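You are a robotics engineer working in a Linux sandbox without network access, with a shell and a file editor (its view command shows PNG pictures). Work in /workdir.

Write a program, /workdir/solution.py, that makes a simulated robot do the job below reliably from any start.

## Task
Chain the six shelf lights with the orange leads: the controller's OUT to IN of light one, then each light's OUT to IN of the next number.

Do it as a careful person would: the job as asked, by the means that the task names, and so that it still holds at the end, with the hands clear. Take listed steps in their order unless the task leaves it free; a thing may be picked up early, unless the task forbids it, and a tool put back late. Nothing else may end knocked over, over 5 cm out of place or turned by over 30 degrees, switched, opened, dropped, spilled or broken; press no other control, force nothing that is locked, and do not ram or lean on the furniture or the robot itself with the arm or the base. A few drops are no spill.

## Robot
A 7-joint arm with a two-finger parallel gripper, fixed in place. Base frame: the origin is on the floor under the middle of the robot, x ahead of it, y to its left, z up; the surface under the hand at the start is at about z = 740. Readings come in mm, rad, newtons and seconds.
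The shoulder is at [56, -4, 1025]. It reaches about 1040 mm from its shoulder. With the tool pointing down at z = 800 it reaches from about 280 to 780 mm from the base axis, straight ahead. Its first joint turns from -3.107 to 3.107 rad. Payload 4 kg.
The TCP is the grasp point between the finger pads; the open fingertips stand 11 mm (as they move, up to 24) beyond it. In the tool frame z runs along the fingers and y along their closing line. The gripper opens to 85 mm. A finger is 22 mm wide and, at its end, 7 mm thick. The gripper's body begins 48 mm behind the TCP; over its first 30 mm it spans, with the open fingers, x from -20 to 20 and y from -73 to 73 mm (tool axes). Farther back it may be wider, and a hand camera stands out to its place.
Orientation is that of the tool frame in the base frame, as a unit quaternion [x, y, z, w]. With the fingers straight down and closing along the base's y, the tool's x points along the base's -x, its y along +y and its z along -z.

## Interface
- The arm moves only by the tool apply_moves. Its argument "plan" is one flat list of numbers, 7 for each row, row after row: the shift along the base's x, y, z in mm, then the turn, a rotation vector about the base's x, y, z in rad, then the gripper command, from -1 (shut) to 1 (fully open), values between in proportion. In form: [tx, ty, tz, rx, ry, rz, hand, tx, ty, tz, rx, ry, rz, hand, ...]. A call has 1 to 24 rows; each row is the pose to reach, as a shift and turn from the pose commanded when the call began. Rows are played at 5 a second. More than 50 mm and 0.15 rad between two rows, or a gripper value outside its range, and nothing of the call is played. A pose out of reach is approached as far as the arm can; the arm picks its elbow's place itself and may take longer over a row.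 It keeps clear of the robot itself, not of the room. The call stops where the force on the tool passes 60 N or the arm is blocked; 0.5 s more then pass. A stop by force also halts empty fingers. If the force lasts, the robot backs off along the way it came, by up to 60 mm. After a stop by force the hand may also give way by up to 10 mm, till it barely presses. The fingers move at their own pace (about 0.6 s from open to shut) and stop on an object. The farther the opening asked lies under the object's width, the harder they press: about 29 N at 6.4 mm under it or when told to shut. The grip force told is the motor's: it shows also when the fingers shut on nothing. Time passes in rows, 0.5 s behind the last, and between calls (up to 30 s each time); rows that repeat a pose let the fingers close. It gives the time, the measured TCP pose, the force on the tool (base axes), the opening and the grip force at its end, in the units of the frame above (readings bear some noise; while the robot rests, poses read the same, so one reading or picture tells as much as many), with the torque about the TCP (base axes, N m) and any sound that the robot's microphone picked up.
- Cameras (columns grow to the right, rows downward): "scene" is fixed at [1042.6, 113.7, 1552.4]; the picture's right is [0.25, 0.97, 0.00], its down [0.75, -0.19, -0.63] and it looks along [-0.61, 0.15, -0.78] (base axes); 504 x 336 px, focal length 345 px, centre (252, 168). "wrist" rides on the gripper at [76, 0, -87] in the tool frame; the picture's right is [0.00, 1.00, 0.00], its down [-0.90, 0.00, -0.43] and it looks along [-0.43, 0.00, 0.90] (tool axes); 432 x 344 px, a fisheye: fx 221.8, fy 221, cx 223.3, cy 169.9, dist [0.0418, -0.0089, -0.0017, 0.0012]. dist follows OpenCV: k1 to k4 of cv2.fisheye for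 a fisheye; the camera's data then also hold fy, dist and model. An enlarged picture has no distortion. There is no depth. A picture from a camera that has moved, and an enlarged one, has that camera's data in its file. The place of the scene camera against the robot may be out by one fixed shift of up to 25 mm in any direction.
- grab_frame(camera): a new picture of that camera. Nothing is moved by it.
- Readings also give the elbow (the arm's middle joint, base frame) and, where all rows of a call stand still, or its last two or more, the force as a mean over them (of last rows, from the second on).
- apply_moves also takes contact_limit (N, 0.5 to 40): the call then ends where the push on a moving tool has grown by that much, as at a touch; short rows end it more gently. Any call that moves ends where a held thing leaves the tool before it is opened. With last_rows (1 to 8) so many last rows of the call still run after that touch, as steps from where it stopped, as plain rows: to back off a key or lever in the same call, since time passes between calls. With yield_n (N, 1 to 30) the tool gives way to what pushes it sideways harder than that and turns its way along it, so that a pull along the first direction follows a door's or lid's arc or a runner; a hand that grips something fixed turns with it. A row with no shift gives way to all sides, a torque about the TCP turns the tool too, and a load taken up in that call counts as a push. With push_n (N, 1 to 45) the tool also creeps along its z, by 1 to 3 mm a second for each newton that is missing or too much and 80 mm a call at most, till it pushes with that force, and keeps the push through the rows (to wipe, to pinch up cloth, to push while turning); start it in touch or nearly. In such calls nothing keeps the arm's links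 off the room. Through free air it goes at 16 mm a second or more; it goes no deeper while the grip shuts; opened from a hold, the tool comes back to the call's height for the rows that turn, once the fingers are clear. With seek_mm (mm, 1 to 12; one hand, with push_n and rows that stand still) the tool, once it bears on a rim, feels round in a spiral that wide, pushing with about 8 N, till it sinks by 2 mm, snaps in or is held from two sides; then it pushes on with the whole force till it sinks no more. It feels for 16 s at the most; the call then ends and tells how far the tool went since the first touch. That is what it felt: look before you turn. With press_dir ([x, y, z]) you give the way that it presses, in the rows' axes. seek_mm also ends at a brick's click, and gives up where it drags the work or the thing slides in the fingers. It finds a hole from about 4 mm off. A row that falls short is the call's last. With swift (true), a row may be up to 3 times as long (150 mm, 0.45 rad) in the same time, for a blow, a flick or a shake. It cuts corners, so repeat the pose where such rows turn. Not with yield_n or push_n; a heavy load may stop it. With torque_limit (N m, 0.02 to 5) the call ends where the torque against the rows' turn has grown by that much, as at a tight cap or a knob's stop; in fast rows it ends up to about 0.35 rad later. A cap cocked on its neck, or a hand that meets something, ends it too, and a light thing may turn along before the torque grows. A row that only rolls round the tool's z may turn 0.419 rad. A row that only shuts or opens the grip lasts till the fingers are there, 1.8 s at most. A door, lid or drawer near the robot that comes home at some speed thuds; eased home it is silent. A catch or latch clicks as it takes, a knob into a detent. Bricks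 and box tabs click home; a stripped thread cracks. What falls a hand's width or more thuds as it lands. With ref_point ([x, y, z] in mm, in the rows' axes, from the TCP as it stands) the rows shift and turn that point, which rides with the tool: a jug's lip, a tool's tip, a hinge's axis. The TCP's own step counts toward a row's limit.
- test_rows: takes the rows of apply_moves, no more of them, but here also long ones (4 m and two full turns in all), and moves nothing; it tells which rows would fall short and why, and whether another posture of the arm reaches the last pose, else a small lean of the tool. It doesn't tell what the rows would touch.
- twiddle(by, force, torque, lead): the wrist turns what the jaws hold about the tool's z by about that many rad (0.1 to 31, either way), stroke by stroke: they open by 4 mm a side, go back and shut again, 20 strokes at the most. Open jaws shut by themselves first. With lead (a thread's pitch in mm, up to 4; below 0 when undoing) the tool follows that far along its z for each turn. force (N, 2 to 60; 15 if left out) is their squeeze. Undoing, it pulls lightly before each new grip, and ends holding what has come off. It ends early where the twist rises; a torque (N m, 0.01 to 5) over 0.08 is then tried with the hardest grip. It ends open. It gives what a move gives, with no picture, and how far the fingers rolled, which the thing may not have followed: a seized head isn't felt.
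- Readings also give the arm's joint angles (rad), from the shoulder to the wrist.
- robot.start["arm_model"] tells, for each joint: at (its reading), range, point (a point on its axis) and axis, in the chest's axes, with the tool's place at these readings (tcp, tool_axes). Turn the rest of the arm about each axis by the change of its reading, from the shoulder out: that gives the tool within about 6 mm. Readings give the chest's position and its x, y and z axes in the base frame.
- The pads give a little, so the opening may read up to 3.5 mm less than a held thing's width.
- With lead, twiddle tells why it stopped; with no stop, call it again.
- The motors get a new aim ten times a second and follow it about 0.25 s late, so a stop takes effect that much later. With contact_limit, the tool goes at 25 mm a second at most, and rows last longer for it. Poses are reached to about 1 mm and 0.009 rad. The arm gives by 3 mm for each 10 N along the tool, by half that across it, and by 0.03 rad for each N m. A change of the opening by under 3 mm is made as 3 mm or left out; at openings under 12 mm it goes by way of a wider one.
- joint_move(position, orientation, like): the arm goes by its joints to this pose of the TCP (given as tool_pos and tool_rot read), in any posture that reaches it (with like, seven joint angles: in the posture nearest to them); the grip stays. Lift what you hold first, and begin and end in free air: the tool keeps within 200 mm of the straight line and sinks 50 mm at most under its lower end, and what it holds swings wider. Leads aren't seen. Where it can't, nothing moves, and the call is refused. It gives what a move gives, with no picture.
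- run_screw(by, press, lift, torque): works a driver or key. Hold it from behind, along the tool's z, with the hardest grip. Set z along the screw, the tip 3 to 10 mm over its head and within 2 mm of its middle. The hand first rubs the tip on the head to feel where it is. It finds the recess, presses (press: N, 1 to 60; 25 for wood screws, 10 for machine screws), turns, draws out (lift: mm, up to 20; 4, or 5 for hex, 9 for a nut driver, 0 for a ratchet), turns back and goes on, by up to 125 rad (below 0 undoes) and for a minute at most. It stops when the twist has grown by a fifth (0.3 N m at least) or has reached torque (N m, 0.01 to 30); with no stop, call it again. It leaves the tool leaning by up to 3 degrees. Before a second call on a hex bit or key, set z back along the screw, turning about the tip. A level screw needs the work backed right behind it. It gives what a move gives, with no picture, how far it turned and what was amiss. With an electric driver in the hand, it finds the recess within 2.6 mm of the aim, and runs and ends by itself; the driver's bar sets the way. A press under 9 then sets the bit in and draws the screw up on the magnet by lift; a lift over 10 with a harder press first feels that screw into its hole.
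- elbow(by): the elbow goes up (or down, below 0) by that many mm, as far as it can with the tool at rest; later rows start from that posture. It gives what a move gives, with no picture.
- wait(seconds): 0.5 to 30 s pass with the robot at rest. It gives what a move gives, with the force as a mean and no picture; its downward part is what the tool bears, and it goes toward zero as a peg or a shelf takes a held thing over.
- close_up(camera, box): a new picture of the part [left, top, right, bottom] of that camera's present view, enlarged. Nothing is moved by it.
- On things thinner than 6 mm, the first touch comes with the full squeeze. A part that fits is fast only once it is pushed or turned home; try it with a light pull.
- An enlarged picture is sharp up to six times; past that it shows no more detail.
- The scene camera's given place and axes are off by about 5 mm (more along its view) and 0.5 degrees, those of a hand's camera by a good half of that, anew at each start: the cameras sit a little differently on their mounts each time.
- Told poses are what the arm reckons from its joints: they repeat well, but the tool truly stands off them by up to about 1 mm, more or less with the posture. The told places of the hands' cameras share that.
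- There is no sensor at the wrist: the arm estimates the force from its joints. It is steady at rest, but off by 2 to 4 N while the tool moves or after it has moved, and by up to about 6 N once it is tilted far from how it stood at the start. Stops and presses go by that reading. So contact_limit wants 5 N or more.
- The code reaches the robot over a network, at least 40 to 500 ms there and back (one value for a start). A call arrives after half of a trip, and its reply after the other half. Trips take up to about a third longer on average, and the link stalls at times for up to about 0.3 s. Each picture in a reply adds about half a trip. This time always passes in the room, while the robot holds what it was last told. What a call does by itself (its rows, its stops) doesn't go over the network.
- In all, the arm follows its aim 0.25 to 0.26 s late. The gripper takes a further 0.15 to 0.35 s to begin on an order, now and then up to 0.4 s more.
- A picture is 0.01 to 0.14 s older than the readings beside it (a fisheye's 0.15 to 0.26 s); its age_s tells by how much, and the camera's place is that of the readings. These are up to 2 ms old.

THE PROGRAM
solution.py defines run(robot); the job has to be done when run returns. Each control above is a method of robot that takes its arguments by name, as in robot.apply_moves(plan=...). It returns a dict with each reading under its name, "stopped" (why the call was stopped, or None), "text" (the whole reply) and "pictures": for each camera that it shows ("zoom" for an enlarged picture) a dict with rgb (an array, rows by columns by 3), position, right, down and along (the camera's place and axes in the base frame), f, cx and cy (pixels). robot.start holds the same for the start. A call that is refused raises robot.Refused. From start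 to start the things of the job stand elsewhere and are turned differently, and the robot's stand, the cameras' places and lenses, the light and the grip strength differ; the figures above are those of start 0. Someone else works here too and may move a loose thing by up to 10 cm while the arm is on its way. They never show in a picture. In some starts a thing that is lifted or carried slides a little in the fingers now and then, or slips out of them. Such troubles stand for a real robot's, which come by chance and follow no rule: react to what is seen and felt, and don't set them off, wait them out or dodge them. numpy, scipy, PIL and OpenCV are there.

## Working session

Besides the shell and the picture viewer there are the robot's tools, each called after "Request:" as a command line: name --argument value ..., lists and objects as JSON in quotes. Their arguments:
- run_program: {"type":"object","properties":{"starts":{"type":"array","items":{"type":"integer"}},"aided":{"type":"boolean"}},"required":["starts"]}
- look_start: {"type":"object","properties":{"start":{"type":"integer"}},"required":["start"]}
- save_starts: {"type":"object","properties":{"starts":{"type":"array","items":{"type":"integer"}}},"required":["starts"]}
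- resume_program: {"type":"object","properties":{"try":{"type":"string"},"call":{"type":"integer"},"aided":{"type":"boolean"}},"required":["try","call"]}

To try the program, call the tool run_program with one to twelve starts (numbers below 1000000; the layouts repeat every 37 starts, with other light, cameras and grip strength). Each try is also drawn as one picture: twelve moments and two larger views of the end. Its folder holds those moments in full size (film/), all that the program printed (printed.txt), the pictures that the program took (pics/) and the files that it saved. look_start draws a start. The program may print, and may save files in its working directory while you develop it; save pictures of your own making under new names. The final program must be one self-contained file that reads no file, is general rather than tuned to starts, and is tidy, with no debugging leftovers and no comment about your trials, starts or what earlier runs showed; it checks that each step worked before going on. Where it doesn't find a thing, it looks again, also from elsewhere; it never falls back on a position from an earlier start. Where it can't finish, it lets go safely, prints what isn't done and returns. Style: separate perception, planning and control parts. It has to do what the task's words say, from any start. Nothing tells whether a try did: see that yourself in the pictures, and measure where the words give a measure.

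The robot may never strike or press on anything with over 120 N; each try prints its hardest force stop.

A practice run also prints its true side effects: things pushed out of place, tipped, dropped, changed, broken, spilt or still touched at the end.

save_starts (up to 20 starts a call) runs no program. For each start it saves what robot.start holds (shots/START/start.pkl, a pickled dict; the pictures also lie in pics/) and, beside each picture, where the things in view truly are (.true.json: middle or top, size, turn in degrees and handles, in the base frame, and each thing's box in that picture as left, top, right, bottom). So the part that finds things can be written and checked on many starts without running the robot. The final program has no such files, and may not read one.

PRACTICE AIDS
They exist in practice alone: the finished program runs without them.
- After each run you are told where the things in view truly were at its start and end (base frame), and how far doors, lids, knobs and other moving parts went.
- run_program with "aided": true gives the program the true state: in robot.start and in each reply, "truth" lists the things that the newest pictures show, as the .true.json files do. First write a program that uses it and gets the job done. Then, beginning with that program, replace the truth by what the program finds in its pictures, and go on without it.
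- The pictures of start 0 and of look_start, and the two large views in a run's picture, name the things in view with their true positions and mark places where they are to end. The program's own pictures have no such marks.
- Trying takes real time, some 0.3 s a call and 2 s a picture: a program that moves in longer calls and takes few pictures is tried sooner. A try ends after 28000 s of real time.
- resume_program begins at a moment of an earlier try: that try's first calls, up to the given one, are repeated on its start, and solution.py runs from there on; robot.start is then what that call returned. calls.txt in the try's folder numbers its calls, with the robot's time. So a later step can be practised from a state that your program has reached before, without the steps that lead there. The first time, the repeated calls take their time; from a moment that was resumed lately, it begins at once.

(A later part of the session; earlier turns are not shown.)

```bash
cd /workdir; cat dev/lg.sh; grep -E "plan|look|FAIL|PINCH|BOARD" runs/022_start14807/log.txt | cut -c1-230 | tail -50
```

```text
#!/bin/bash
# lg.sh run start from to
awk -F'[][]' -v a=$3 -v b=$4 '$2>=a && $2<=b' /workdir/runs/$(printf %03d $1)_start$2/log.txt | grep -v 'test: would\|joint_move {}' | sed -E 's/ (0-1|2-3|4-5|6-7):[0-9]+//g; s/apply_moves //; s/true None //; s/ +/ /g' | cut -c1-${W:-170} | head -${N:-90}
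[64] look 1 3 ............ (369,-138,6)-(414,147,6):1 (351,263,6)-(461,-3,6):2 strays [(301, -91, 6)]
[78] look 2 3 ............ (-81,117,6)-(-47,-169,6):1 (369,-138,6)-(414,147,6):1 (351,263,6)-(461,-3,6):2 strays [(16, -105, 6), (41, -169, 6), (16, -138, 6), (299, -143, 6), (301, -91, 6)]
[92] look 3 3 ............ (303,-143,6)-(15,-138,6):1 (40,-169,6)-(327,-199,6):1 (14,-104,6)-(302,-92,6):1 (-81,117,6)-(-47,-169,6):1 (369,-138,6)-(414,147,6):1 (351,263,6)-(461,-3,6):2 strays []
[92] plan fetch 1.61 grip [-81 117   6] pitch 0 c 0.48 slant 40 az 9 roll 0 -> None az 0 aside 10 spot ([-74, 113], 0)
[170] look 5 4 ............ (-73,111,8)-(-75,-175,6):1 (303,-143,6)-(15,-138,6):1 (40,-169,6)-(327,-199,6):1 (14,-104,6)-(302,-92,6):1 (369,-138,6)-(414,147,6):1 (351,263,6)-(461,-3,6):2 strays []
[170] plan open 10.09 grip [ -75 -175    6] pitch 0 c 0.84 slant -52 az 0 roll 0 -> 1 az 86 aside 0 spot ([-124, -80], -216)
[246] look 8 4 .x.......... (-116,-57,6)-1:7 (303,-143,6)-(15,-138,6):1 (40,-169,6)-(327,-199,6):1 (14,-104,6)-(302,-92,6):1 (369,-138,6)-(414,147,6):1 (351,263,6)-(461,-3,6):2 strays []
[246] plan relay 7.65 grip [-116  -57    6] pitch 0 c 0.48 slant -90 az 19 roll 0 -> None az -105 aside 0 spot ([-97, -43], 132)
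[288] look 10 4 .x.......... 1-(-102,-55,6):9 (303,-143,6)-(15,-138,6):1 (40,-169,6)-(327,-199,6):1 (14,-104,6)-(302,-92,6):1 (369,-138,6)-(414,147,6):1 (351,263,6)-(461,-3,6):2 strays []
[288] plan close 7.51 grip [-102  -55    6] pitch 5 c 1.24 slant 58 az 150 roll 0 -> 0 az 132 aside 0 spot None
[352] look 13 4 xx.......... 0-1:21 (303,-143,6)-(15,-138,6):1 (40,-169,6)-(327,-199,6):1 (14,-104,6)-(302,-92,6):1 (369,-138,6)-(414,147,6):1 (351,263,6)-(461,-3,6):2 strays []
[352] PINCH 0
[352] plan relay 7.12 grip [  9 170  51] pitch 86 c 0.09 slant 55 az 131 roll -1 -> None az 55 aside 0 spot ([-137, -2], 88)
[412] BOARD MOVED [ -8.2 -36.4   0. ] 6.11
[412] look 15 4 .x.......... (-128,102,8)-1:13 (266,-123,6)-(-20,-87,6):1 (1,-121,6)-(283,-181,6):1 (-18,-54,6)-(270,-72,6):1 (331,-125,6)-(407,153,6):1 (357,276,6)-(437,0,6):2 strays []
[412] plan relay 4.52 grip [-128  102    8] pitch 0 c 0.48 slant -90 az 10 roll 0 -> None az -75 aside 0 spot ([-128, -51], -214)
[454] look 17 4 .x.......... 1-(-116,-30,8):14 (266,-123,6)-(-20,-87,6):1 (1,-121,6)-(283,-181,6):1 (-18,-54,6)-(270,-72,6):1 (331,-125,6)-(407,153,6):1 (357,276,6)-(437,0,6):2 strays []
[454] plan close 5.76 grip [-116  -30    8] pitch 3 c 1.23 slant 58 az 162 roll 0 -> 0 az 114 aside 0 spot None
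[515] look 20 4 xx.......... 0-1:17 (266,-123,6)-(-20,-87,6):1 (1,-121,6)-(283,-181,6):1 (-18,-54,6)-(270,-72,6):1 (331,-125,6)-(407,153,6):1 (357,276,6)-(437,0,6):2 strays []
[515] plan open 3.27 grip [-20 -87   6] pitch 0 c 0.5 slant 35 az 83 roll 0 -> 2 az -82 aside 0 spot ([-94, -39], 128)
[581] look 23 4 xxx......... (270,-72,6)-(-17,-57,6):5 (-75,-69,6)-2:8 0-1:17 (1,-121,6)-(283,-181,6):1 (357,276,6)-(437,0,6):2 strays []
[581] plan close 1.41 grip [-75 -69   6] pitch 0 c 0.88 slant 50 az 159 roll 0 -> 3 az 141 aside 0 spot None
[641] look 26 4 xxxx........ (-17,-57,6)-(270,-72,6):3 2-3:9 0-1:17 (1,-121,6)-(283,-181,6):1 (357,276,6)-(437,0,6):2 strays []
[657] look 27 3 xxxx........ 0-1:17 2-3:9 (-17,-57,6)-(270,-72,6):3 (1,-121,6)-(283,-181,6):1 (357,276,6)-(437,0,6):2 strays [(331, -123, 6)]
[669] look 28 4 xxxx........ (331,-123,6)-(405,154,6):2 0-1:17 2-3:9 (-17,-57,6)-(270,-72,6):3 (1,-121,6)-(283,-181,6):1 (357,276,6)-(437,0,6):2 strays []
[669] plan open 4.01 grip [   1 -121    6] pitch 0 c 0.49 slant 35 az 78 roll 0 -> 4 az -70 aside 0 spot ([-128, -64], 108)
[737] look 31 4 xxxxx....... (270,-72,6)-(-18,-57,6):3 4-(-131,-107,6):7 0-1:17 2-3:9 (331,-123,6)-(405,154,6):2 (357,276,6)-(437,0,6):2 strays []
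[737] plan close 1.93 grip [-131 -107    6] pitch 0 c 0.52 slant 42 az 117 roll 0 -> 5 az -118 aside 0 spot None
[805] look 34 4 xxxxxx...... (-18,-57,6)-(270,-72,6):1 4-5:8 0-1:17 2-3:13 (331,-123,6)-(405,154,6):2 (357,276,6)-(437,0,6):2 strays []
[805] plan fetch 1.25 grip [ 331 -123    6] pitch 0 c 0.48 slant -90 az -26 roll 0 -> None az 90 aside 10 spot ([346, -127], -90)
[871] look 36 4 xxxxxx...... (346,-127,6)-(59,-135,6):2 0-1:17 2-3:13 4-5:8 (-18,-57,6)-(270,-72,6):1 (357,276,6)-(437,0,6):2 strays []
[871] plan open 6.7 grip [  59 -135    6] pitch 0 c 0.49 slant 35 az 93 roll 0 -> 6 az -88 aside 0 spot ([86, -115], -192)
[946] look 39 4 xxxxxxx..... (270,-72,6)-(-18,-57,6):1 6-(86,-119,13):8 0-1:17 2-3:13 4-5:19 (357,276,6)-(437,0,6):2 strays []
[946] plan close 1.27 grip [  86 -119   13] pitch 35 c 1.2 slant -42 az 5 roll -24 -> 7 az 8 aside 0 spot None
[1000] look 42 4 xxxxxxxx.... (270,-72,6)-(-18,-57,6):1 7-6:14 0-1:17 2-3:13 4-5:11 (357,276,6)-(437,0,6):2 strays []
[1000] plan open 4.18 grip [357 276   6] pitch 0 c 0.49 slant 35 az 19 roll 0 -> 8 az 109 aside 0 spot ([410, 29], -82)
[1066] look 45 4 xxxxxxxxx... (431,20,7)-8:7 0-1:17 2-3:13 4-5:11 6-7:14 (270,-72,6)-(-18,-57,6):1 strays []
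[1066] plan close 0.55 grip [431  20   7] pitch 5 c 0.52 slant 42 az -91 roll 0 -> 9 az -108 aside 0 spot None
[1122] look 48 4 xxxxxxxxxx.. (-18,-57,6)-(269,-71,6):2 8-9:7 0-1:17 2-3:13 4-5:15 6-7:14 strays []
[1142] look 49 3 xxxxxxxxxx.. (270,-72,6)-(-17,-57,6):1 0-1:17 2-3:13 4-5:15 6-7:14 8-9:7 strays []
[1162] look 50 3 xxxxxxxxxx.. (-18,-56,6)-(270,-71,6):1 0-1:17 2-3:13 4-5:15 6-7:14 8-9:7 strays []
[1180] look 51 3 xxxxxxxxxx.. (270,-71,6)-(-18,-57,6):1 0-1:17 2-3:13 4-5:15 6-7:14 8-9:7 strays []
[1201] look 52 3 xxxxxxxxxx.. (-18,-57,6)-(270,-72,6):1 0-1:17 2-3:13 4-5:15 6-7:14 8-9:7 strays []
[1221] look 53 3 xxxxxxxxxx.. (270,-72,6)-(-17,-57,6):1 0-1:17 2-3:13 4-5:15 6-7:14 8-9:7 strays []
```

```bash
cd /workdir && cat src/55_plan.py
```

```text
# --------------------------------------------------------------------------
# Planning: grips and ways
# --------------------------------------------------------------------------

GRIP_GAP, OPEN_GAPS = 2 * BODY_HALF, (28.0, 21.0)
APPROACH, HOVER = 60.0, 12.0
BEND_LENGTH, HANG_BEHIND, HANG_BELOW = 30.0, 75.0, 180.0

# Slants of a grip with their costs: to plug in, the same from the table, and just to move a plug about.
PLUGGING_SLANTS = {slant * DEG: ((abs(slant) - 37) / 25) ** 2 for slant in (15, 22, 30, 35, 42, 50, 58, -30, -42, -52, -60, -68)}
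FLAT_SLANTS = [slant for slant in PLUGGING_SLANTS if abs(slant) > 32 * DEG]
MOVING_SLANTS = {slant * DEG: 0.0 for slant in (40, 55, 72, 90, -90, -108, -125, -140)}

COST, FIRST = attrgetter("cost"), itemgetter(0)


def cheapest(options, count):
    """The best of options that begin with their cost."""
    return [option for option in sorted(options, key=FIRST)[:count] if option[0] < np.inf]


class Obstacles:
    """What the hand should keep clear of.  Cords in the air give way, so they cost little."""

    MARGIN, MARGIN_UNDER_TIPS = 3.0, 0.4

    def __init__(self, board, plugs, cords):
        self.board, self.plugs, self.cords = board, plugs, cords
        self.cord = cord = np.concatenate([np.zeros((0, 3)), *cords])
        stiff = np.reshape([plug.point(np.array([-17.0, -8, 0, 8, 15])) for plug in plugs], (-1, 3))
        seated = nearest_distance(level(stiff), level(board.sockets)) < 5
        self.points, self.posts = np.vstack([cord, stiff]), stiff[seated]
        self.radii = np.r_[np.full(len(cord), CORD_RADIUS), np.tile([4.0, 7, 7, 7, 4], len(plugs))]
        self.weights = np.r_[np.where(board.clearance(cord) < 8, 0.3, 0.03), np.where(seated, 3.0, 0.7)]

    def overlap(self, distances, margin):
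        return self.weights @ np.clip(self.radii + margin - distances, 0, 20)

    def cost(self, pose, gap, held=None):
        """How much the hand at a pose, with the plug that it holds, is in the way of things."""
        skin = HandShape.skin(gap)
        points = pose.to_base(skin) + np.outer(skin[:, 2] > 0, (self.MARGIN - self.MARGIN_UNDER_TIPS) * UP)
        if np.any(self.board.clearance(points[points[:, 2] < self.board.top + self.MARGIN]) < self.MARGIN):
            return np.inf
        boxes = HandShape.boxes(gap)
        local = pose.to_tool(self.points)
        distances = box_distance(local[:, None] - boxes.mean(axis=1), np.ptp(boxes, axis=1) / 2).min(axis=1)
        if held:
            along = np.clip((local - held.centre) @ held.direction, TAIL_END - 25, PIN_TIP)
            distances = np.minimum(distances, norm(local - held.point(along)) - BODY_HALF)
        return self.overlap(distances, 2.0)

    def way_cost(self, poses, held):
        """The worst moment of a way, the arm's reach included."""
        dense = densify(poses, 22, 0.3)
        strain = max(map(strain_of, dense))
        return strain if strain == np.inf else strain + max(self.cost(pose, GRIP_GAP, held) for pose in dense)

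    def snag_cost(self, poses, held):
        """The risk that the held plug hooks a cord on its way and pinches it against the socket."""
        track = np.array([pose.to_base(held.point(BODY_FRONT)) for pose in densify(poses, 6, 0.3)])
        return 6 * np.clip((22 - nearest_distance(track, self.cord).min()) / 14, 0, 1)

    def winding_cost(self, anchor, poses, held):
        """The risk that the cord from a standing plug to the held one is swept against another standing plug."""
        track = np.array([pose.to_base(held.centre) for pose in densify(poses, 12, 0.3)])
        swept = np.linspace(anchor.centre + 50 * UP, track, 20).reshape(-1, 3)
        posts = self.posts[norm(level(self.posts - anchor.centre)) > 20]
        return 10 * np.any(nearest_distance(level(posts), level(swept[swept[:, 2] < self.board.top + 80])) < 10)

    def clearest_entry(self, way, held, allowed):
        """The cost of a way to a socket, and the way.  Where cords arch over the socket,
        it is changed so that the plug comes down beside them and slips in underneath."""
        end, ways = way[-1], [(self.snag_cost(way[-3:], held), way)]
        for aside in np.vstack([ring(np.zeros(3), radius, 10) for radius in (1, 22, 44)]) if ways[0][0] > 0 else []:
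            entry = [end.shifted(aside + 55 * UP), end.shifted(aside + 2 * UP), end]
            if allowed(entry[0]):
                ways.append((self.snag_cost([way[-3], *entry], held) + norm(aside) / 50, way[:-2] + entry))
        return min(((cost + 0.6 * self.way_cost(way, held), way) for cost, way in cheapest(ways, 5)), key=FIRST)


def strain_of(pose):
    """A cost that grows toward the limits of the arm's reach and of its last joint."""
    margin = reach_margin(pose)
    twist = abs(pose.azimuth - outward(pose.position))
    if margin < 0 or twist > 190 * DEG:
        return np.inf
    return 1.5 * max(0.0, 1 - margin / 25) + 3 * (max(0.0, twist - 140 * DEG) / (40 * DEG)) ** 2


@dataclass
class Grip:
    """A way to take a plug.  `slant` is the angle between the pin and the fingers;
    it is negative where the cord, not the pin, points to the camera side."""
    plug: Plug
    pose: Pose
    gap: float
    slant: float
    cost: float

    @cached_property
    def held(self):
        """The plug in the tool frame, once the fingers have squared it up."""
        return Plug(self.pose.to_tool(self.plug.centre) * [1, 0, 1], turn([0, self.slant, 0]))

    def backed(self, distance):
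        return self.pose.shifted(distance * unit(UP - self.pose.axes[:, 2]))


def gripping_pose(plug, roll, slant, depth):
    """The fingertips reach `depth` past the plug's axis and leave the end of its body free."""
    frame = Plug.along(plug.centre, plug.direction, roll + np.pi).axes
    sine, cosine = abs(np.sin(slant)), abs(np.cos(slant))
    above = FINGERTIP * sine + FINGER_HALF_WIDTH * cosine - depth
    ahead = (BODY_FRONT - 4 - FINGERTIP * cosine - FINGER_HALF_WIDTH * sine) * np.sign(np.cos(slant))
    axes = frame @ turn([0, -abs(slant), 0]) @ turn(UP * np.pi * (slant < 0))
    return Pose.from_axes(plug.centre + frame @ [above, 0, ahead], axes, outward(plug.centre))


def usual_hold(slant):
    """A plug in the tool frame, when it has been taken from the table."""
    plug = Plug.along(np.zeros(3), heading(0))
    return plug.in_tool(gripping_pose(plug, 0, slant, 5))


def grips_of(plug, obstacles, slants=PLUGGING_SLANTS):
    """The best grip of a plug for each slant, cheapest first."""
    steep = plug.direction[2] < -0.85
    rolls = np.arange(-180, 180, 15) if steep else np.arange(-45, 46, 15)
    best = []
    for slant, slant_cost in slants.items():
        options = []
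        for roll, depth in itertools.product(rolls * DEG, (12.0, 8.0, 5.0, 3.0)):
            pose = gripping_pose(plug, roll, slant, depth)
            skew = np.arccos(np.clip(np.abs(pose.axes[:, 1] @ plug.axes[:, :2]).max(), 0, 1))
            cost = strain_of(pose) + (skew / (25 * DEG)) ** 4 + (pose.roll / (25 * DEG)) ** 2 + 12 / depth ** 2 + slant_cost
            if cost < 12 and pose.axes[2, 2] < -0.45:
                options += [Grip(plug, pose, gap, slant, cost + extra) for gap, extra in zip(OPEN_GAPS, (0, 0.7))]
        cheapest = None
        for grip in sorted(options, key=COST):
            if cheapest and cheapest.cost <= grip.cost:
                break
            grip.cost += obstacles.cost(grip.pose, GRIP_GAP) + 0.3 * strain_of(grip.backed(APPROACH / 2))
            if grip.cost < np.inf:
                grip.cost += max(obstacles.cost(grip.backed(distance), grip.gap) for distance in (0, 12, 30, APPROACH))
            if grip.cost < (cheapest.cost if cheapest else np.inf):
                cheapest = grip
        best += [cheapest] if cheapest else []
    return sorted(best, key=COST)


def plugging_pose(held, tip, azimuth):
    """The pose in which the held plug points straight down, with its pin's tip at a place."""
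    return Pose.placing(held.point(PIN_TIP), tip, azimuth, -np.arctan2(held.direction[0], held.direction[2]))


def lean_of(held, azimuth):
    """The bearing toward which the hand leans when the held plug points down."""
    return azimuth + np.pi * (held.direction[0] < 0)


def leans_at(socket, held, obstacles):
    """The azimuths at which a plug can be pushed into a socket, each with its cost."""
    leans = []
    for azimuth in outward(socket) + np.arange(-180, 181, 12) * DEG:
        poses = [plugging_pose(held, socket + UP * height, azimuth) for height in (-PIN_LENGTH, 25)]
        cost = max(map(strain_of, poses))
        if cost < np.inf:
            cost += max(obstacles.cost(pose, OPEN_GAPS[1]) for pose in poses)
        if cost < np.inf:
            leans.append((azimuth, cost))
    return leans


def is_slack(first, second):
    """Whether a cord joins two plugs with length to spare and without a sharp bend."""
    chord = second.point(TAIL_END) - first.point(TAIL_END)
    cosines = np.array([-first.direction @ unit(chord), second.direction @ unit(chord)])
    return norm(chord) + np.sum(1.6 * BEND_LENGTH * (1 - np.sqrt((1 + np.clip(cosines, -1, 1)) / 2))) < CORD_LENGTH - 25


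def arch_cost(held, azimuth, picked_at, lying, final):
    """How much the cord is twisted and wound round the hand as a lead's second plug goes in.
    `lying` and `final` are this plug's bearings from the first one."""
    azimuth, picked_at, final = lean_of(held, azimuth), lean_of(held, picked_at), wrap(final, lying)
    twist = azimuth - picked_at + wrap(picked_at - lying) + 2 * (lying - final)
    return (twist / (190 * DEG)) ** 2 + (wrap(azimuth - final) / (108 * DEG)) ** 4 + abs(lying - final) / (180 * DEG)


def laying_pose(grip, lay, rotation):
    """The pose that puts a gripped plug down as `lay`, turned by about `rotation` from how it lay."""
    azimuth = wrap(bearing(lay.direction) + np.pi * (grip.slant < 0), grip.pose.azimuth + rotation)
    pose = Pose.placing(grip.held.centre, lay.centre, azimuth, np.pi / 2 - grip.slant % np.pi)
    lowest = pose.to_base(HandShape.skin(GRIP_GAP))[:, 2].min()
    return pose.shifted(UP * max(1.5, lay.centre[2] - BODY_HALF + 2.5 - lowest))


def swinging_way(grip, anchor, end, highest):
    """Lift a lead's loose plug as far as its cord allows, turn it there and bring it down to a pose."""
    held = grip.held
    start, goal = grip.plug.centre, held.in_base(end).centre
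    first, last = (place + min(0.45, highest / 250, max(0, 1 - 100 / norm(level(place - anchor.centre)))) * (anchor.centre - place)
                   for place in (start, goal))
    stations = [(first, grip.pose.azimuth, np.clip(grip.pose.tilt, -20 * DEG, 20 * DEG)),
                ((first + last) / 2, (grip.pose.azimuth + end.azimuth) / 2, 0),
                (last, end.azimuth, np.clip(end.tilt, -20 * DEG, 20 * DEG))]
    way = [grip.pose.shifted(25 * UP + 8 * norm(level(grip.plug.direction)) * unit(level(anchor.centre - start)))]
    for place, *angles in stations:
        heights = anchor.centre[2] + np.arange(highest, 25, -10)
        poses = (drawn_in(Pose.placing(held.centre, level(place) + UP * height, *angles), 10) for height in heights)
        way.append(next((pose for pose in poses if is_slack(anchor, held.in_base(pose))), None))
    return None if None in way else way + [end.shifted(15 * UP), end]


def landing_way(held, socket, azimuth, lay):
    """Set the hanging plug of a lead down on its pin, topple it so that it lies as `lay`
    does, and take the held one from there to a socket."""
    touch = lay.point(PIN_TIP) + UP * (HANG_BELOW - BODY_HALF) + HANG_BEHIND * heading(lean_of(held, azimuth))
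    onward = level(socket - touch)
    tips = [touch + share * onward + rise * UP for share, rise in ((0, 40), (0, 4), (0.3, -20), (0.6, -55))]
    return [plugging_pose(held, tip, azimuth) for tip in [*tips, socket + UP * (HOVER + 20), socket + UP * HOVER]]


def detour(start, goal, board):
    """The corners by which a hanging plug gets round the board."""
    corners = list(level(board.corners(35)))
    routes = [[], *([corner] for corner in corners), *map(list, itertools.permutations(corners, 2))]

    def length(route):
        points = np.array([level(start), *route, level(goal)])
        samples = np.linspace(points[:-1], points[1:], 20)
        return norm(np.diff(points, axis=0)).sum() + 20 * max(0, -board.distance_beside(samples).min())

    return min(routes, key=length)


def hanging_way(grip, lead, end, board, table):
    """Lift a lead by one plug till it hangs free over the table, and carry it to where its landing begins."""
    raised, height = [grip.pose.shifted(30 * UP)], end.position[2] + 12
    angles = grip.pose.azimuth, np.clip(grip.pose.tilt, -25 * DEG, 25 * DEG)
    places = plan_grid(grip.plug.centre, heading(0), 300, 300, 20).reshape(-1, 3)
    costs = (norm(places - grip.plug.centre) + nearest_distance(level(places), level(lead.points))
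             + 6 * np.maximum(45 - board.distance_beside(places), 0) + 4 * np.maximum(90 - table.margin(places), 0))
    poses = (Pose(level(place) + UP * height, *angles) for place in places[np.argsort(costs)])
    lifted = next((pose for pose in poses if reach_margin(pose) > 25), end)
    if board.distance_beside(lead.points).min() < 0:
        over = Pose(level(grip.plug.centre + lead.points.mean(axis=0)) / 2 + UP * (height + 90), *angles)
        raised += [over, lifted.at_height(height + 90)]
    places = np.array([level(lifted.position), *detour(lifted.position, end.position, board), level(end.position)])
    shares = np.cumsum(norm(np.diff(places, axis=0)) + 1)
    turning = [Pose(place + UP * height, *lifted.toward(end, (share / shares[-1]) ** 2).angles)
               for place, share in zip(places[1:-1], shares)]
    return raised[:1] + [drawn_in(pose, 12) for pose in densify([*raised, lifted, *turning, end], 130, 0.7)[:-1]]


# --------------------------------------------------------------------------
# Planning: what to do next
# --------------------------------------------------------------------------

@dataclass
class Plan:
    """Take a plug and carry it along `way`; then push it into the socket with the given
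    number, or let go of it if there is none.  `lay` is the plug that ends on the table."""
    kind: str
    grip: Grip
    way: list
    cost: float
    socket: int = None
    lay: Plug = None

    @property
    def course(self):
        return [self.grip.pose, *self.way]

    def likeness(self, other):
        """A cost for trying this plan after another one has been tried."""
        def alike(a, b):
            return norm(a.position - b.position) < 15 and norm(a.angles - b.angles) < 20 * DEG

        same_remedy = self.kind == other.kind and self.kind not in ("open", "close")
        return 3 * alike(self.grip.pose, other.grip.pose) + 1.5 * alike(self.course[-1], other.course[-1]) + 5 * same_remedy


class Planner:
    """Makes plans for the bench as it is known."""

    def __init__(self, bench, table):
        self.bench, self.board, self.table = bench, bench.board, table

    def place_cost(self, points, edge=70.0):
        """A cost for points near the table's edge or near the board."""
        margin, beside = self.table.margin(points), self.board.distance_beside(np.atleast_2d(points))
        return np.where((margin < 22) | (beside < 15), np.inf, 5 * np.maximum(1 - margin / edge, 0) + 5 * np.maximum(1 - beside / 50, 0))

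    def likely_grips(self, lay, obstacles):
        """The grips of a plug that is going to lie about as `lay` does."""
        farther = lay.centre + 15 * heading(outward(lay.centre))
        strayed = [lay, *(lying_plug(farther, bearing(lay.direction) + error * DEG, self.board.table) for error in (-28, 28))]
        for slant in FLAT_SLANTS:
            poses = [gripping_pose(plug, 0, slant, 5) for plug in strayed]
            if strain_of(poses[0]) < np.inf:
                cost = np.mean([min(strain_of(pose) + obstacles.cost(pose, OPEN_GAPS[0]), 12) for pose in poses])
                yield Grip(lay, poses[0], OPEN_GAPS[0], slant, PLUGGING_SLANTS[slant] + cost)

    def lays_round(self, anchor, shapes, obstacles):
        """How the far plug of a lead that stands in the socket `anchor` can lie: the cost of its place,
        the cost of closing the link from there, and the plug.  `shapes` are its distances and bends."""
        first, second = self.board.sockets[[anchor, anchor ^ 1]]
        crowded = Obstacles(self.board, [*obstacles.plugs, seated_plug(first)], obstacles.cords)
        closings = {slant: leans_at(second, usual_hold(slant), crowded) for slant in FLAT_SLANTS}
        for angle, (distance, bend) in itertools.product(np.arange(0, 360, 10) * DEG, shapes):
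            lay = lying_plug(first + distance * heading(angle), angle + bend * DEG, self.board.table)
            cost = self.place_cost(lay.centre)[0]
            if cost < np.inf:
                cord = np.linspace(level(first), level(lay.centre), 20)[4:]
                cost += min(obstacles.overlap(nearest_distance(level(obstacles.points), cord), 10), 4)
                yield cost, min((grip.cost + lean + arch_cost(grip.held, azimuth, grip.pose.azimuth, angle, bearing(second - first))
                                 for grip in self.likely_grips(lay, crowded) for azimuth, lean in closings[grip.slant]), default=np.inf), lay

    def landings(self, lays, held, obstacles):
        """Ways to begin a link: cost, the way, the socket to begin with and the far plug's lay."""
        options = []
        for number, rated in lays.items():
            socket = self.board.sockets[number]
            leans = leans_at(socket, held, obstacles)
            for lay_cost, lay in rated:
                onward = bearing(socket - lay.centre)
                options += cheapest([(lay_cost + cost + (wrap(lean_of(held, azimuth) - onward) / (50 * DEG)) ** 2, number, azimuth, lay)
                                     for azimuth, cost in leans], 3)
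        for cost, number, azimuth, lay in cheapest(options, 40):
            straight = landing_way(held, self.board.sockets[number], azimuth, lay)
            extra, way = obstacles.clearest_entry(straight, held, lambda pose: (pose.position - straight[-1].position) @ lay.direction > -12)
            yield cost + extra, way, number, lay

    def opening(self, link, leads):
        """Plans that bring the first plug of one of the given leads into a socket of a link."""
        bench, board = self.bench, self.board
        if not leads:
            return
        fixed = bench.obstacles(leads[0].plugs[0], bench.arches.values())
        lays = {}
        for number in (2 * link, 2 * link + 1):
            rated = []
            for cost, closing, lay in self.lays_round(number, [(210, 0), (185, 0), (160, 0)], fixed):
                relaying = 7 + 4 * strain_of(Pose(lay.centre + 20 * UP, outward(lay.centre)))
                slack = 215 - norm(lay.centre - board.sockets[number])
                rated.append((cost + min(closing, relaying) + 0.1 * min(closing, 20) + slack / 25, lay))
            lays[number] = cheapest(rated, 30)
        by_slant, options = {}, []
        for lead in leads:
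            others = points_of([other for other in bench.loose if not other.has(lead.plugs[0])])
            nearness = nearest_distance(lead.cord, others)
            tangle = 2 * np.any(nearness < 8) + 3 * np.any(nearness[:len(nearness) // 3] < 8)
            for grip in grips_of(lead.plugs[0], bench.obstacles(lead.plugs[0]))[:3]:
                if grip.slant not in by_slant:
                    by_slant[grip.slant] = list(self.landings(lays, grip.held, fixed))
                options += cheapest([(grip.cost + tangle + cost + 5 * max(0, 1 - nearest_distance(lay.centre, others) / 60)
                                      + norm(lay.centre - grip.plug.centre) / 150 + abs(way[0].azimuth - grip.pose.azimuth) / (200 * DEG),
                                      grip, lead, way, number, lay) for cost, way, number, lay in by_slant[grip.slant]], 3)
        for cost, grip, lead, landing, number, lay in cheapest(options, 30):
            way = hanging_way(grip, lead, landing[0], board, self.table)
            yield Plan("open", grip, way + landing, cost + 0.5 * max(map(strain_of, densify(way + landing[:1], 50, 0.3))), number, lay)

    def closing(self, anchor):
        """Plans that bring the far plug of the lead in the socket `anchor` into the link's other socket."""
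        seated, plug = self.bench.lead_from(anchor).plugs
        socket, obstacles = self.board.sockets[anchor ^ 1], self.bench.obstacles(plug)
        lying, final = bearing(plug.centre - seated.centre), bearing(socket - seated.centre)
        options = [(grip.cost + cost + arch_cost(grip.held, azimuth, grip.pose.azimuth, lying, final), grip, azimuth)
                   for grip in grips_of(plug, obstacles) for azimuth, cost in leans_at(socket, grip.held, obstacles)]
        for cost, grip, azimuth in cheapest(options, 24):
            way = swinging_way(grip, seated, plugging_pose(grip.held, socket + UP * HOVER, azimuth), 150)
            if way:
                extra, way = obstacles.clearest_entry(way, grip.held, lambda pose: is_slack(seated, grip.held.in_base(pose)))
                yield Plan("close", grip, way, cost + extra, anchor ^ 1)

    def pressing(self, number):
        """Plans that take a new grip of a plug that stands in a socket, to push it home."""
        plug = self.bench.standing[number]
        return (Plan("press", grip, [], grip.cost, number) for grip in grips_of(plug, self.bench.obstacles(plug)))

    def relaying(self, anchor):
        """Plans that lay the far plug of the lead in the socket `anchor` so that it is easier to take.
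        The cord springs back, so the plug is turned farther than it is to lie."""
        seated, plug = self.bench.lead_from(anchor).plugs
        obstacles = self.bench.obstacles(plug)
        grips, lying = grips_of(plug, obstacles, MOVING_SLANTS), bearing(plug.centre - seated.centre)
        lasting = 0.45 * norm(level(plug.direction)) * np.clip(wrap(bearing(plug.direction) - lying), -1, 1)
        shapes = [(distance, lasting / DEG + side * bend) for distance, bend in ((200, 5), (190, 18), (165, 38), (135, 55)) for side in (-1, 1)]
        options = []
        for cost, closing, lay in self.lays_round(anchor, shapes, obstacles) if grips else []:
            side = wrap(bearing(lay.centre - seated.centre), lying)
            bend = (wrap(bearing(lay.direction) - side) - lasting) / 0.55
            overbent = lying_plug(lay.centre, side + bend, self.board.table)
            for grip in grips:
                end = laying_pose(grip, overbent, side + bend - wrap(lean_of(grip.held, grip.pose.azimuth), lying))
                options.append((cost + closing + (bend / (70 * DEG)) ** 2 + abs(side - lying) + grip.cost + strain_of(end), grip, end, lay))
        for (cost, grip, end, lay), highest in itertools.product(cheapest(options, 20), (40, 150)):
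            way = swinging_way(grip, seated, end, highest)
            if way:
                risk = 0.6 * obstacles.way_cost(way, grip.held) + obstacles.winding_cost(seated, way, grip.held)
                yield Plan("relay", grip, way, cost + risk + highest / 200, lay=lay)

    def laying_out(self, lead, grips):
        """Plans that lay a lead out straight, where its first plug is easy to take, with one of the given grips."""
        board, plug = self.board, lead.plugs[0]
        places = plan_grid(level(board.middle) + UP * (board.table + BODY_HALF), board.axes[:, 0], 480, 420, 30).reshape(-1, 3)
        places = places[self.place_cost(places, 45) < 2]
        obstacles = self.bench.obstacles(plug, [other for other in self.bench.leads if not other.has(plug)])
        lines, options = [], []
        for angle in bearing(board.axes[:, 0]) + np.arange(0, 360, 22.5) * DEG if grips else []:
            stretches = [places - back * heading(angle) for back in np.arange(-20, CORD_LENGTH + 60, 30)]
            costs = np.max([self.place_cost(points, 50) + np.maximum(4 - nearest_distance(level(points), level(obstacles.points)) / 10, 0)
                            for points in stretches], axis=0) + norm(places - plug.centre) / 300
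            lines += cheapest(zip(costs, places, itertools.repeat(angle)), 4)
        for cost, place, angle in lines:
            lay = lying_plug(place, angle, board.table)
            cost += min(map(COST, self.likely_grips(lay, obstacles)), default=np.inf)
            for grip in grips:
                end = laying_pose(grip, lay, outward(place) - grip.pose.azimuth)
                options.append((cost + grip.cost + strain_of(end) + abs(end.azimuth - grip.pose.azimuth) / 3, grip, end, lay))
        for cost, grip, end, lay in cheapest(options, 10):
            landing = [drawn_in(end.shifted(rise * UP - back * lay.direction), 12)
                       for back, rise in ((270, 310), (250, 240), (150, 170), (40, 70), (10, 20))] + [end]
            way = hanging_way(grip, lead, landing[0], board, self.table) + landing
            yield Plan("fetch", grip, way, cost + 0.6 * obstacles.way_cost(way, grip.held), lay=lay)

    def fetching(self, leads):
        """Plans that take one of the given leads by its first plug and lay it out."""
        for lead in leads:
            yield from self.laying_out(lead, grips_of(lead.plugs[0], self.bench.obstacles(lead.plugs[0]), MOVING_SLANTS))

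    def unplugging(self, number):
        """Plans that take the plug out of a socket and lay it on the table."""
        bench = self.bench
        if number // 2 in bench.arches:
            return self.relaying(number ^ 1)
        return self.fetching([bench.lead_from(number) or Lead.stub(bench.standing[number])])
```

```bash
cd /workdir && grep -E "plan|look|FAIL|PINCH|BOARD" runs/022_start14811/log.txt | sed -E 's/ (0-1|2-3|4-5|6-7):[0-9]+//g' | cut -c1-200 | tail -42; python3 -c "
import cv2
a=cv2.imread('runs/022_start14807/end.png');b=cv2.imread('runs/022_start14811/end.png')
import numpy as np
cv2.imwrite('v/m.png',np.hstack([cv2.resize(a,(600,600*a.shape[0]//a.shape[1])),cv2.resize(b,(600,600*a.shape[0]//a.shape[1]))]))"
```

```text
[383] BOARD MOVED [-52.4 -25.9   0. ] 16.25
[383] look 13 4 .x.......... (-45,161,10)-1:19 (306,-97,6)-(29,-18,6):1 (313,-151,8)-(40,-64,6):2 (406,-159,6)-(439,118,6):1 (576,215,6)-(427,-33,6):1 (39,17,6)-(316,-62,6):2 strays []
[383] plan open 4.98 grip [ 1 89 49] pitch 86 c 0.13 slant -42 az 76 roll -2 -> 0 az 76 aside 0 spot ([-129, 11], -221)
[448] look 16 4 x........... (-49,76,10)-0:32 (406,-159,6)-(439,118,6):1 (576,215,6)-(427,-33,6):1 (39,17,6)-(316,-62,6):2 strays [(37, -82, 6)]
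[448] plan press 0.09 grip [  6 171  53] pitch 85 c 0.09 slant 35 az -108 roll -1 -> 0 az -108 aside [] spot None
[486] look 18 4 x........... (-49,77,10)-0:31 (406,-159,6)-(439,118,6):1 (576,215,6)-(427,-33,6):1 (39,17,6)-(316,-62,6):2 strays [(37, -82, 6)]
[486] plan close 1.36 grip [-49  77  10] pitch 23 c 0.95 slant -42 az 19 roll -14 -> 1 az 15 aside 0 spot None
[535] look 21 4 xx.......... 1-0:34 (406,-159,6)-(439,118,6):1 (576,215,6)-(427,-33,6):1 (39,17,6)-(316,-62,6):2 strays [(37, -82, 6)]
[559] BOARD MOVED [ 0.  -0.2  0. ] -0.04
[559] look 22 3 xx.......... (317,-62,6)-(28,-57,6):1 (313,-151,8)-(37,-81,6):2 (307,-97,6)-(21,-68,6):2 (406,-158,6)-(438,119,6):1 (575,215,6)-(427,-32,6):1 strays []
[559] plan open 5.05 grip [ 313 -151    8] pitch 13 c 0.19 slant 35 az -106 roll 0 -> 2 az -99 aside 0 spot ([-126, 20], 109)
[627] look 25 4 xxx......... 2-(-122,-17,7):7 (317,-62,6)-(28,-57,6):1 (307,-97,6)-(21,-68,6):2 (406,-158,6)-(438,119,6):1 (575,215,6)-(427,-32,6):1 strays []
[627] plan close 0.7 grip [-122  -17    7] pitch 8 c 0.55 slant -52 az -40 roll 0 -> 3 az -46 aside 0 spot None
[680] look 28 4 xxxx........ (317,-62,6)-(28,-57,6):1 (307,-97,6)-(21,-68,6):2 (406,-158,6)-(438,119,6):1 (575,215,6)-(427,-32,6):1 strays []
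[680] plan open 5.01 grip [307 -97   6] pitch 0 c 0.52 slant 42 az -105 roll 0 -> 4 az 78 aside 0 spot ([253, -107], -121)
[759] look 31 4 xxxxx....... (27,-56,6)-(316,-62,6):2 4-(253,-133,6):7 (406,-158,6)-(438,119,6):1 (575,215,6)-(427,-32,6):1 strays []
[759] plan close 1.82 grip [ 253 -133    6] pitch 0 c 0.75 slant 50 az -140 roll 0 -> 5 az -122 aside 0 spot None
[816] look 34 4 xxxxxx...... (316,-62,6)-(27,-56,6):7 5-4:9 (406,-158,6)-(438,119,6):1 (575,215,6)-(427,-32,6):1 strays []
[816] plan fetch 2.65 grip [ 406 -158    6] pitch 0 c 0.48 slant -90 az -22 roll 0 -> None az 90 aside 10 spot ([437, -97], -90)
[884] BOARD MOVED [-0.1  0.3  0. ] 0.02
[884] look 36 4 xxxxxx...... (149,-87,6)-(436,-97,6):1 (316,-62,6)-(28,-56,6):7 (576,215,6)-(427,-33,6):1 strays []
[884] plan open 8.71 grip [149 -87   6] pitch 0 c 0.49 slant 35 az 88 roll 0 -> 6 az 52 aside 44 spot ([200, -108], -161)
[954] look 39 4 xxxxxxx..... (316,-62,6)-(28,-56,6):3 (227,-91,12)-6:6 (576,215,6)-(427,-33,6):1 strays []
[954] plan close 0.62 grip [227 -91  12] pitch 23 c 0.44 slant -52 az -22 roll 0 -> 7 az 0 aside 0 spot None
[1006] look 42 4 xxxxxxxx.... (316,-62,6)-(28,-56,6):3 (576,215,6)-(427,-33,6):1 strays []
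[1006] PINCH 7
[1006] plan relay 8.45 grip [130   0  49] pitch 89 c 0.35 slant 55 az -161 roll -1 -> None az -162 aside 0 spot ([163, -107], -166)
[1051] look 44 4 xxxxxxx..... (167,-118,13)-6:5 (316,-62,6)-(28,-56,6):3 (576,215,6)-(427,-33,6):1 strays []
[1051] plan close 1.29 grip [ 167 -118   13] pitch 38 c 1.2 slant 35 az -167 roll -23 -> 7 az -156 aside 0 spot None
[1108] look 47 4 xxxxxxxx.... 7-6:6 (316,-62,6)-(28,-56,6):3 (576,215,6)-(427,-33,6):1 strays []
[1108] plan fetch 3.16 grip [427 -33   6] pitch 0 c 0.86 slant -90 az -30 roll 0 -> None az 90 aside 10 spot ([437, -97], -90)
[1176] BOARD MOVED [-0.1 -0.5  0. ] -0.04
[1176] look 49 4 xxxxxxxx.... (149,-78,6)-(436,-97,6):1 (316,-61,6)-(28,-56,6):3 strays []
[1176] plan open 4.46 grip [436 -97   6] pitch 0 c 0.53 slant -42 az 91 roll 0 -> 8 az -30 aside 0 spot ([412, -2], -91)
[1243] look 52 4 xxxxxxxxx... 8-(394,-3,9):8 (316,-61,6)-(28,-56,6):3 strays []
[1243] plan close 2.2 grip [394  -3   9] pitch 6 c 2.02 slant -68 az 51 roll 0 -> 9 az 32 aside 0 spot None
[1298] look 55 4 xxxxxxxxxx.. 9-8:7 (316,-61,6)-(28,-56,6):3 strays []
[1315] look 56 3 xxxxxxxxxx.. (316,-61,6)-(27,-56,6):2 8-9:7 strays []
[1332] look 57 3 xxxxxxxxxx.. (27,-56,6)-(316,-61,6):2 8-9:7 strays []
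[1348] look 58 3 xxxxxxxxxx.. (316,-61,6)-(27,-56,6):3 8-9:7 strays []
[1365] look 59 3 xxxxxxxxxx.. (28,-56,6)-(316,-61,6):3 8-9:7 strays []
[1382] look 60 3 xxxxxxxxxx.. (316,-62,6)-(28,-56,6):2 8-9:7 strays []
```

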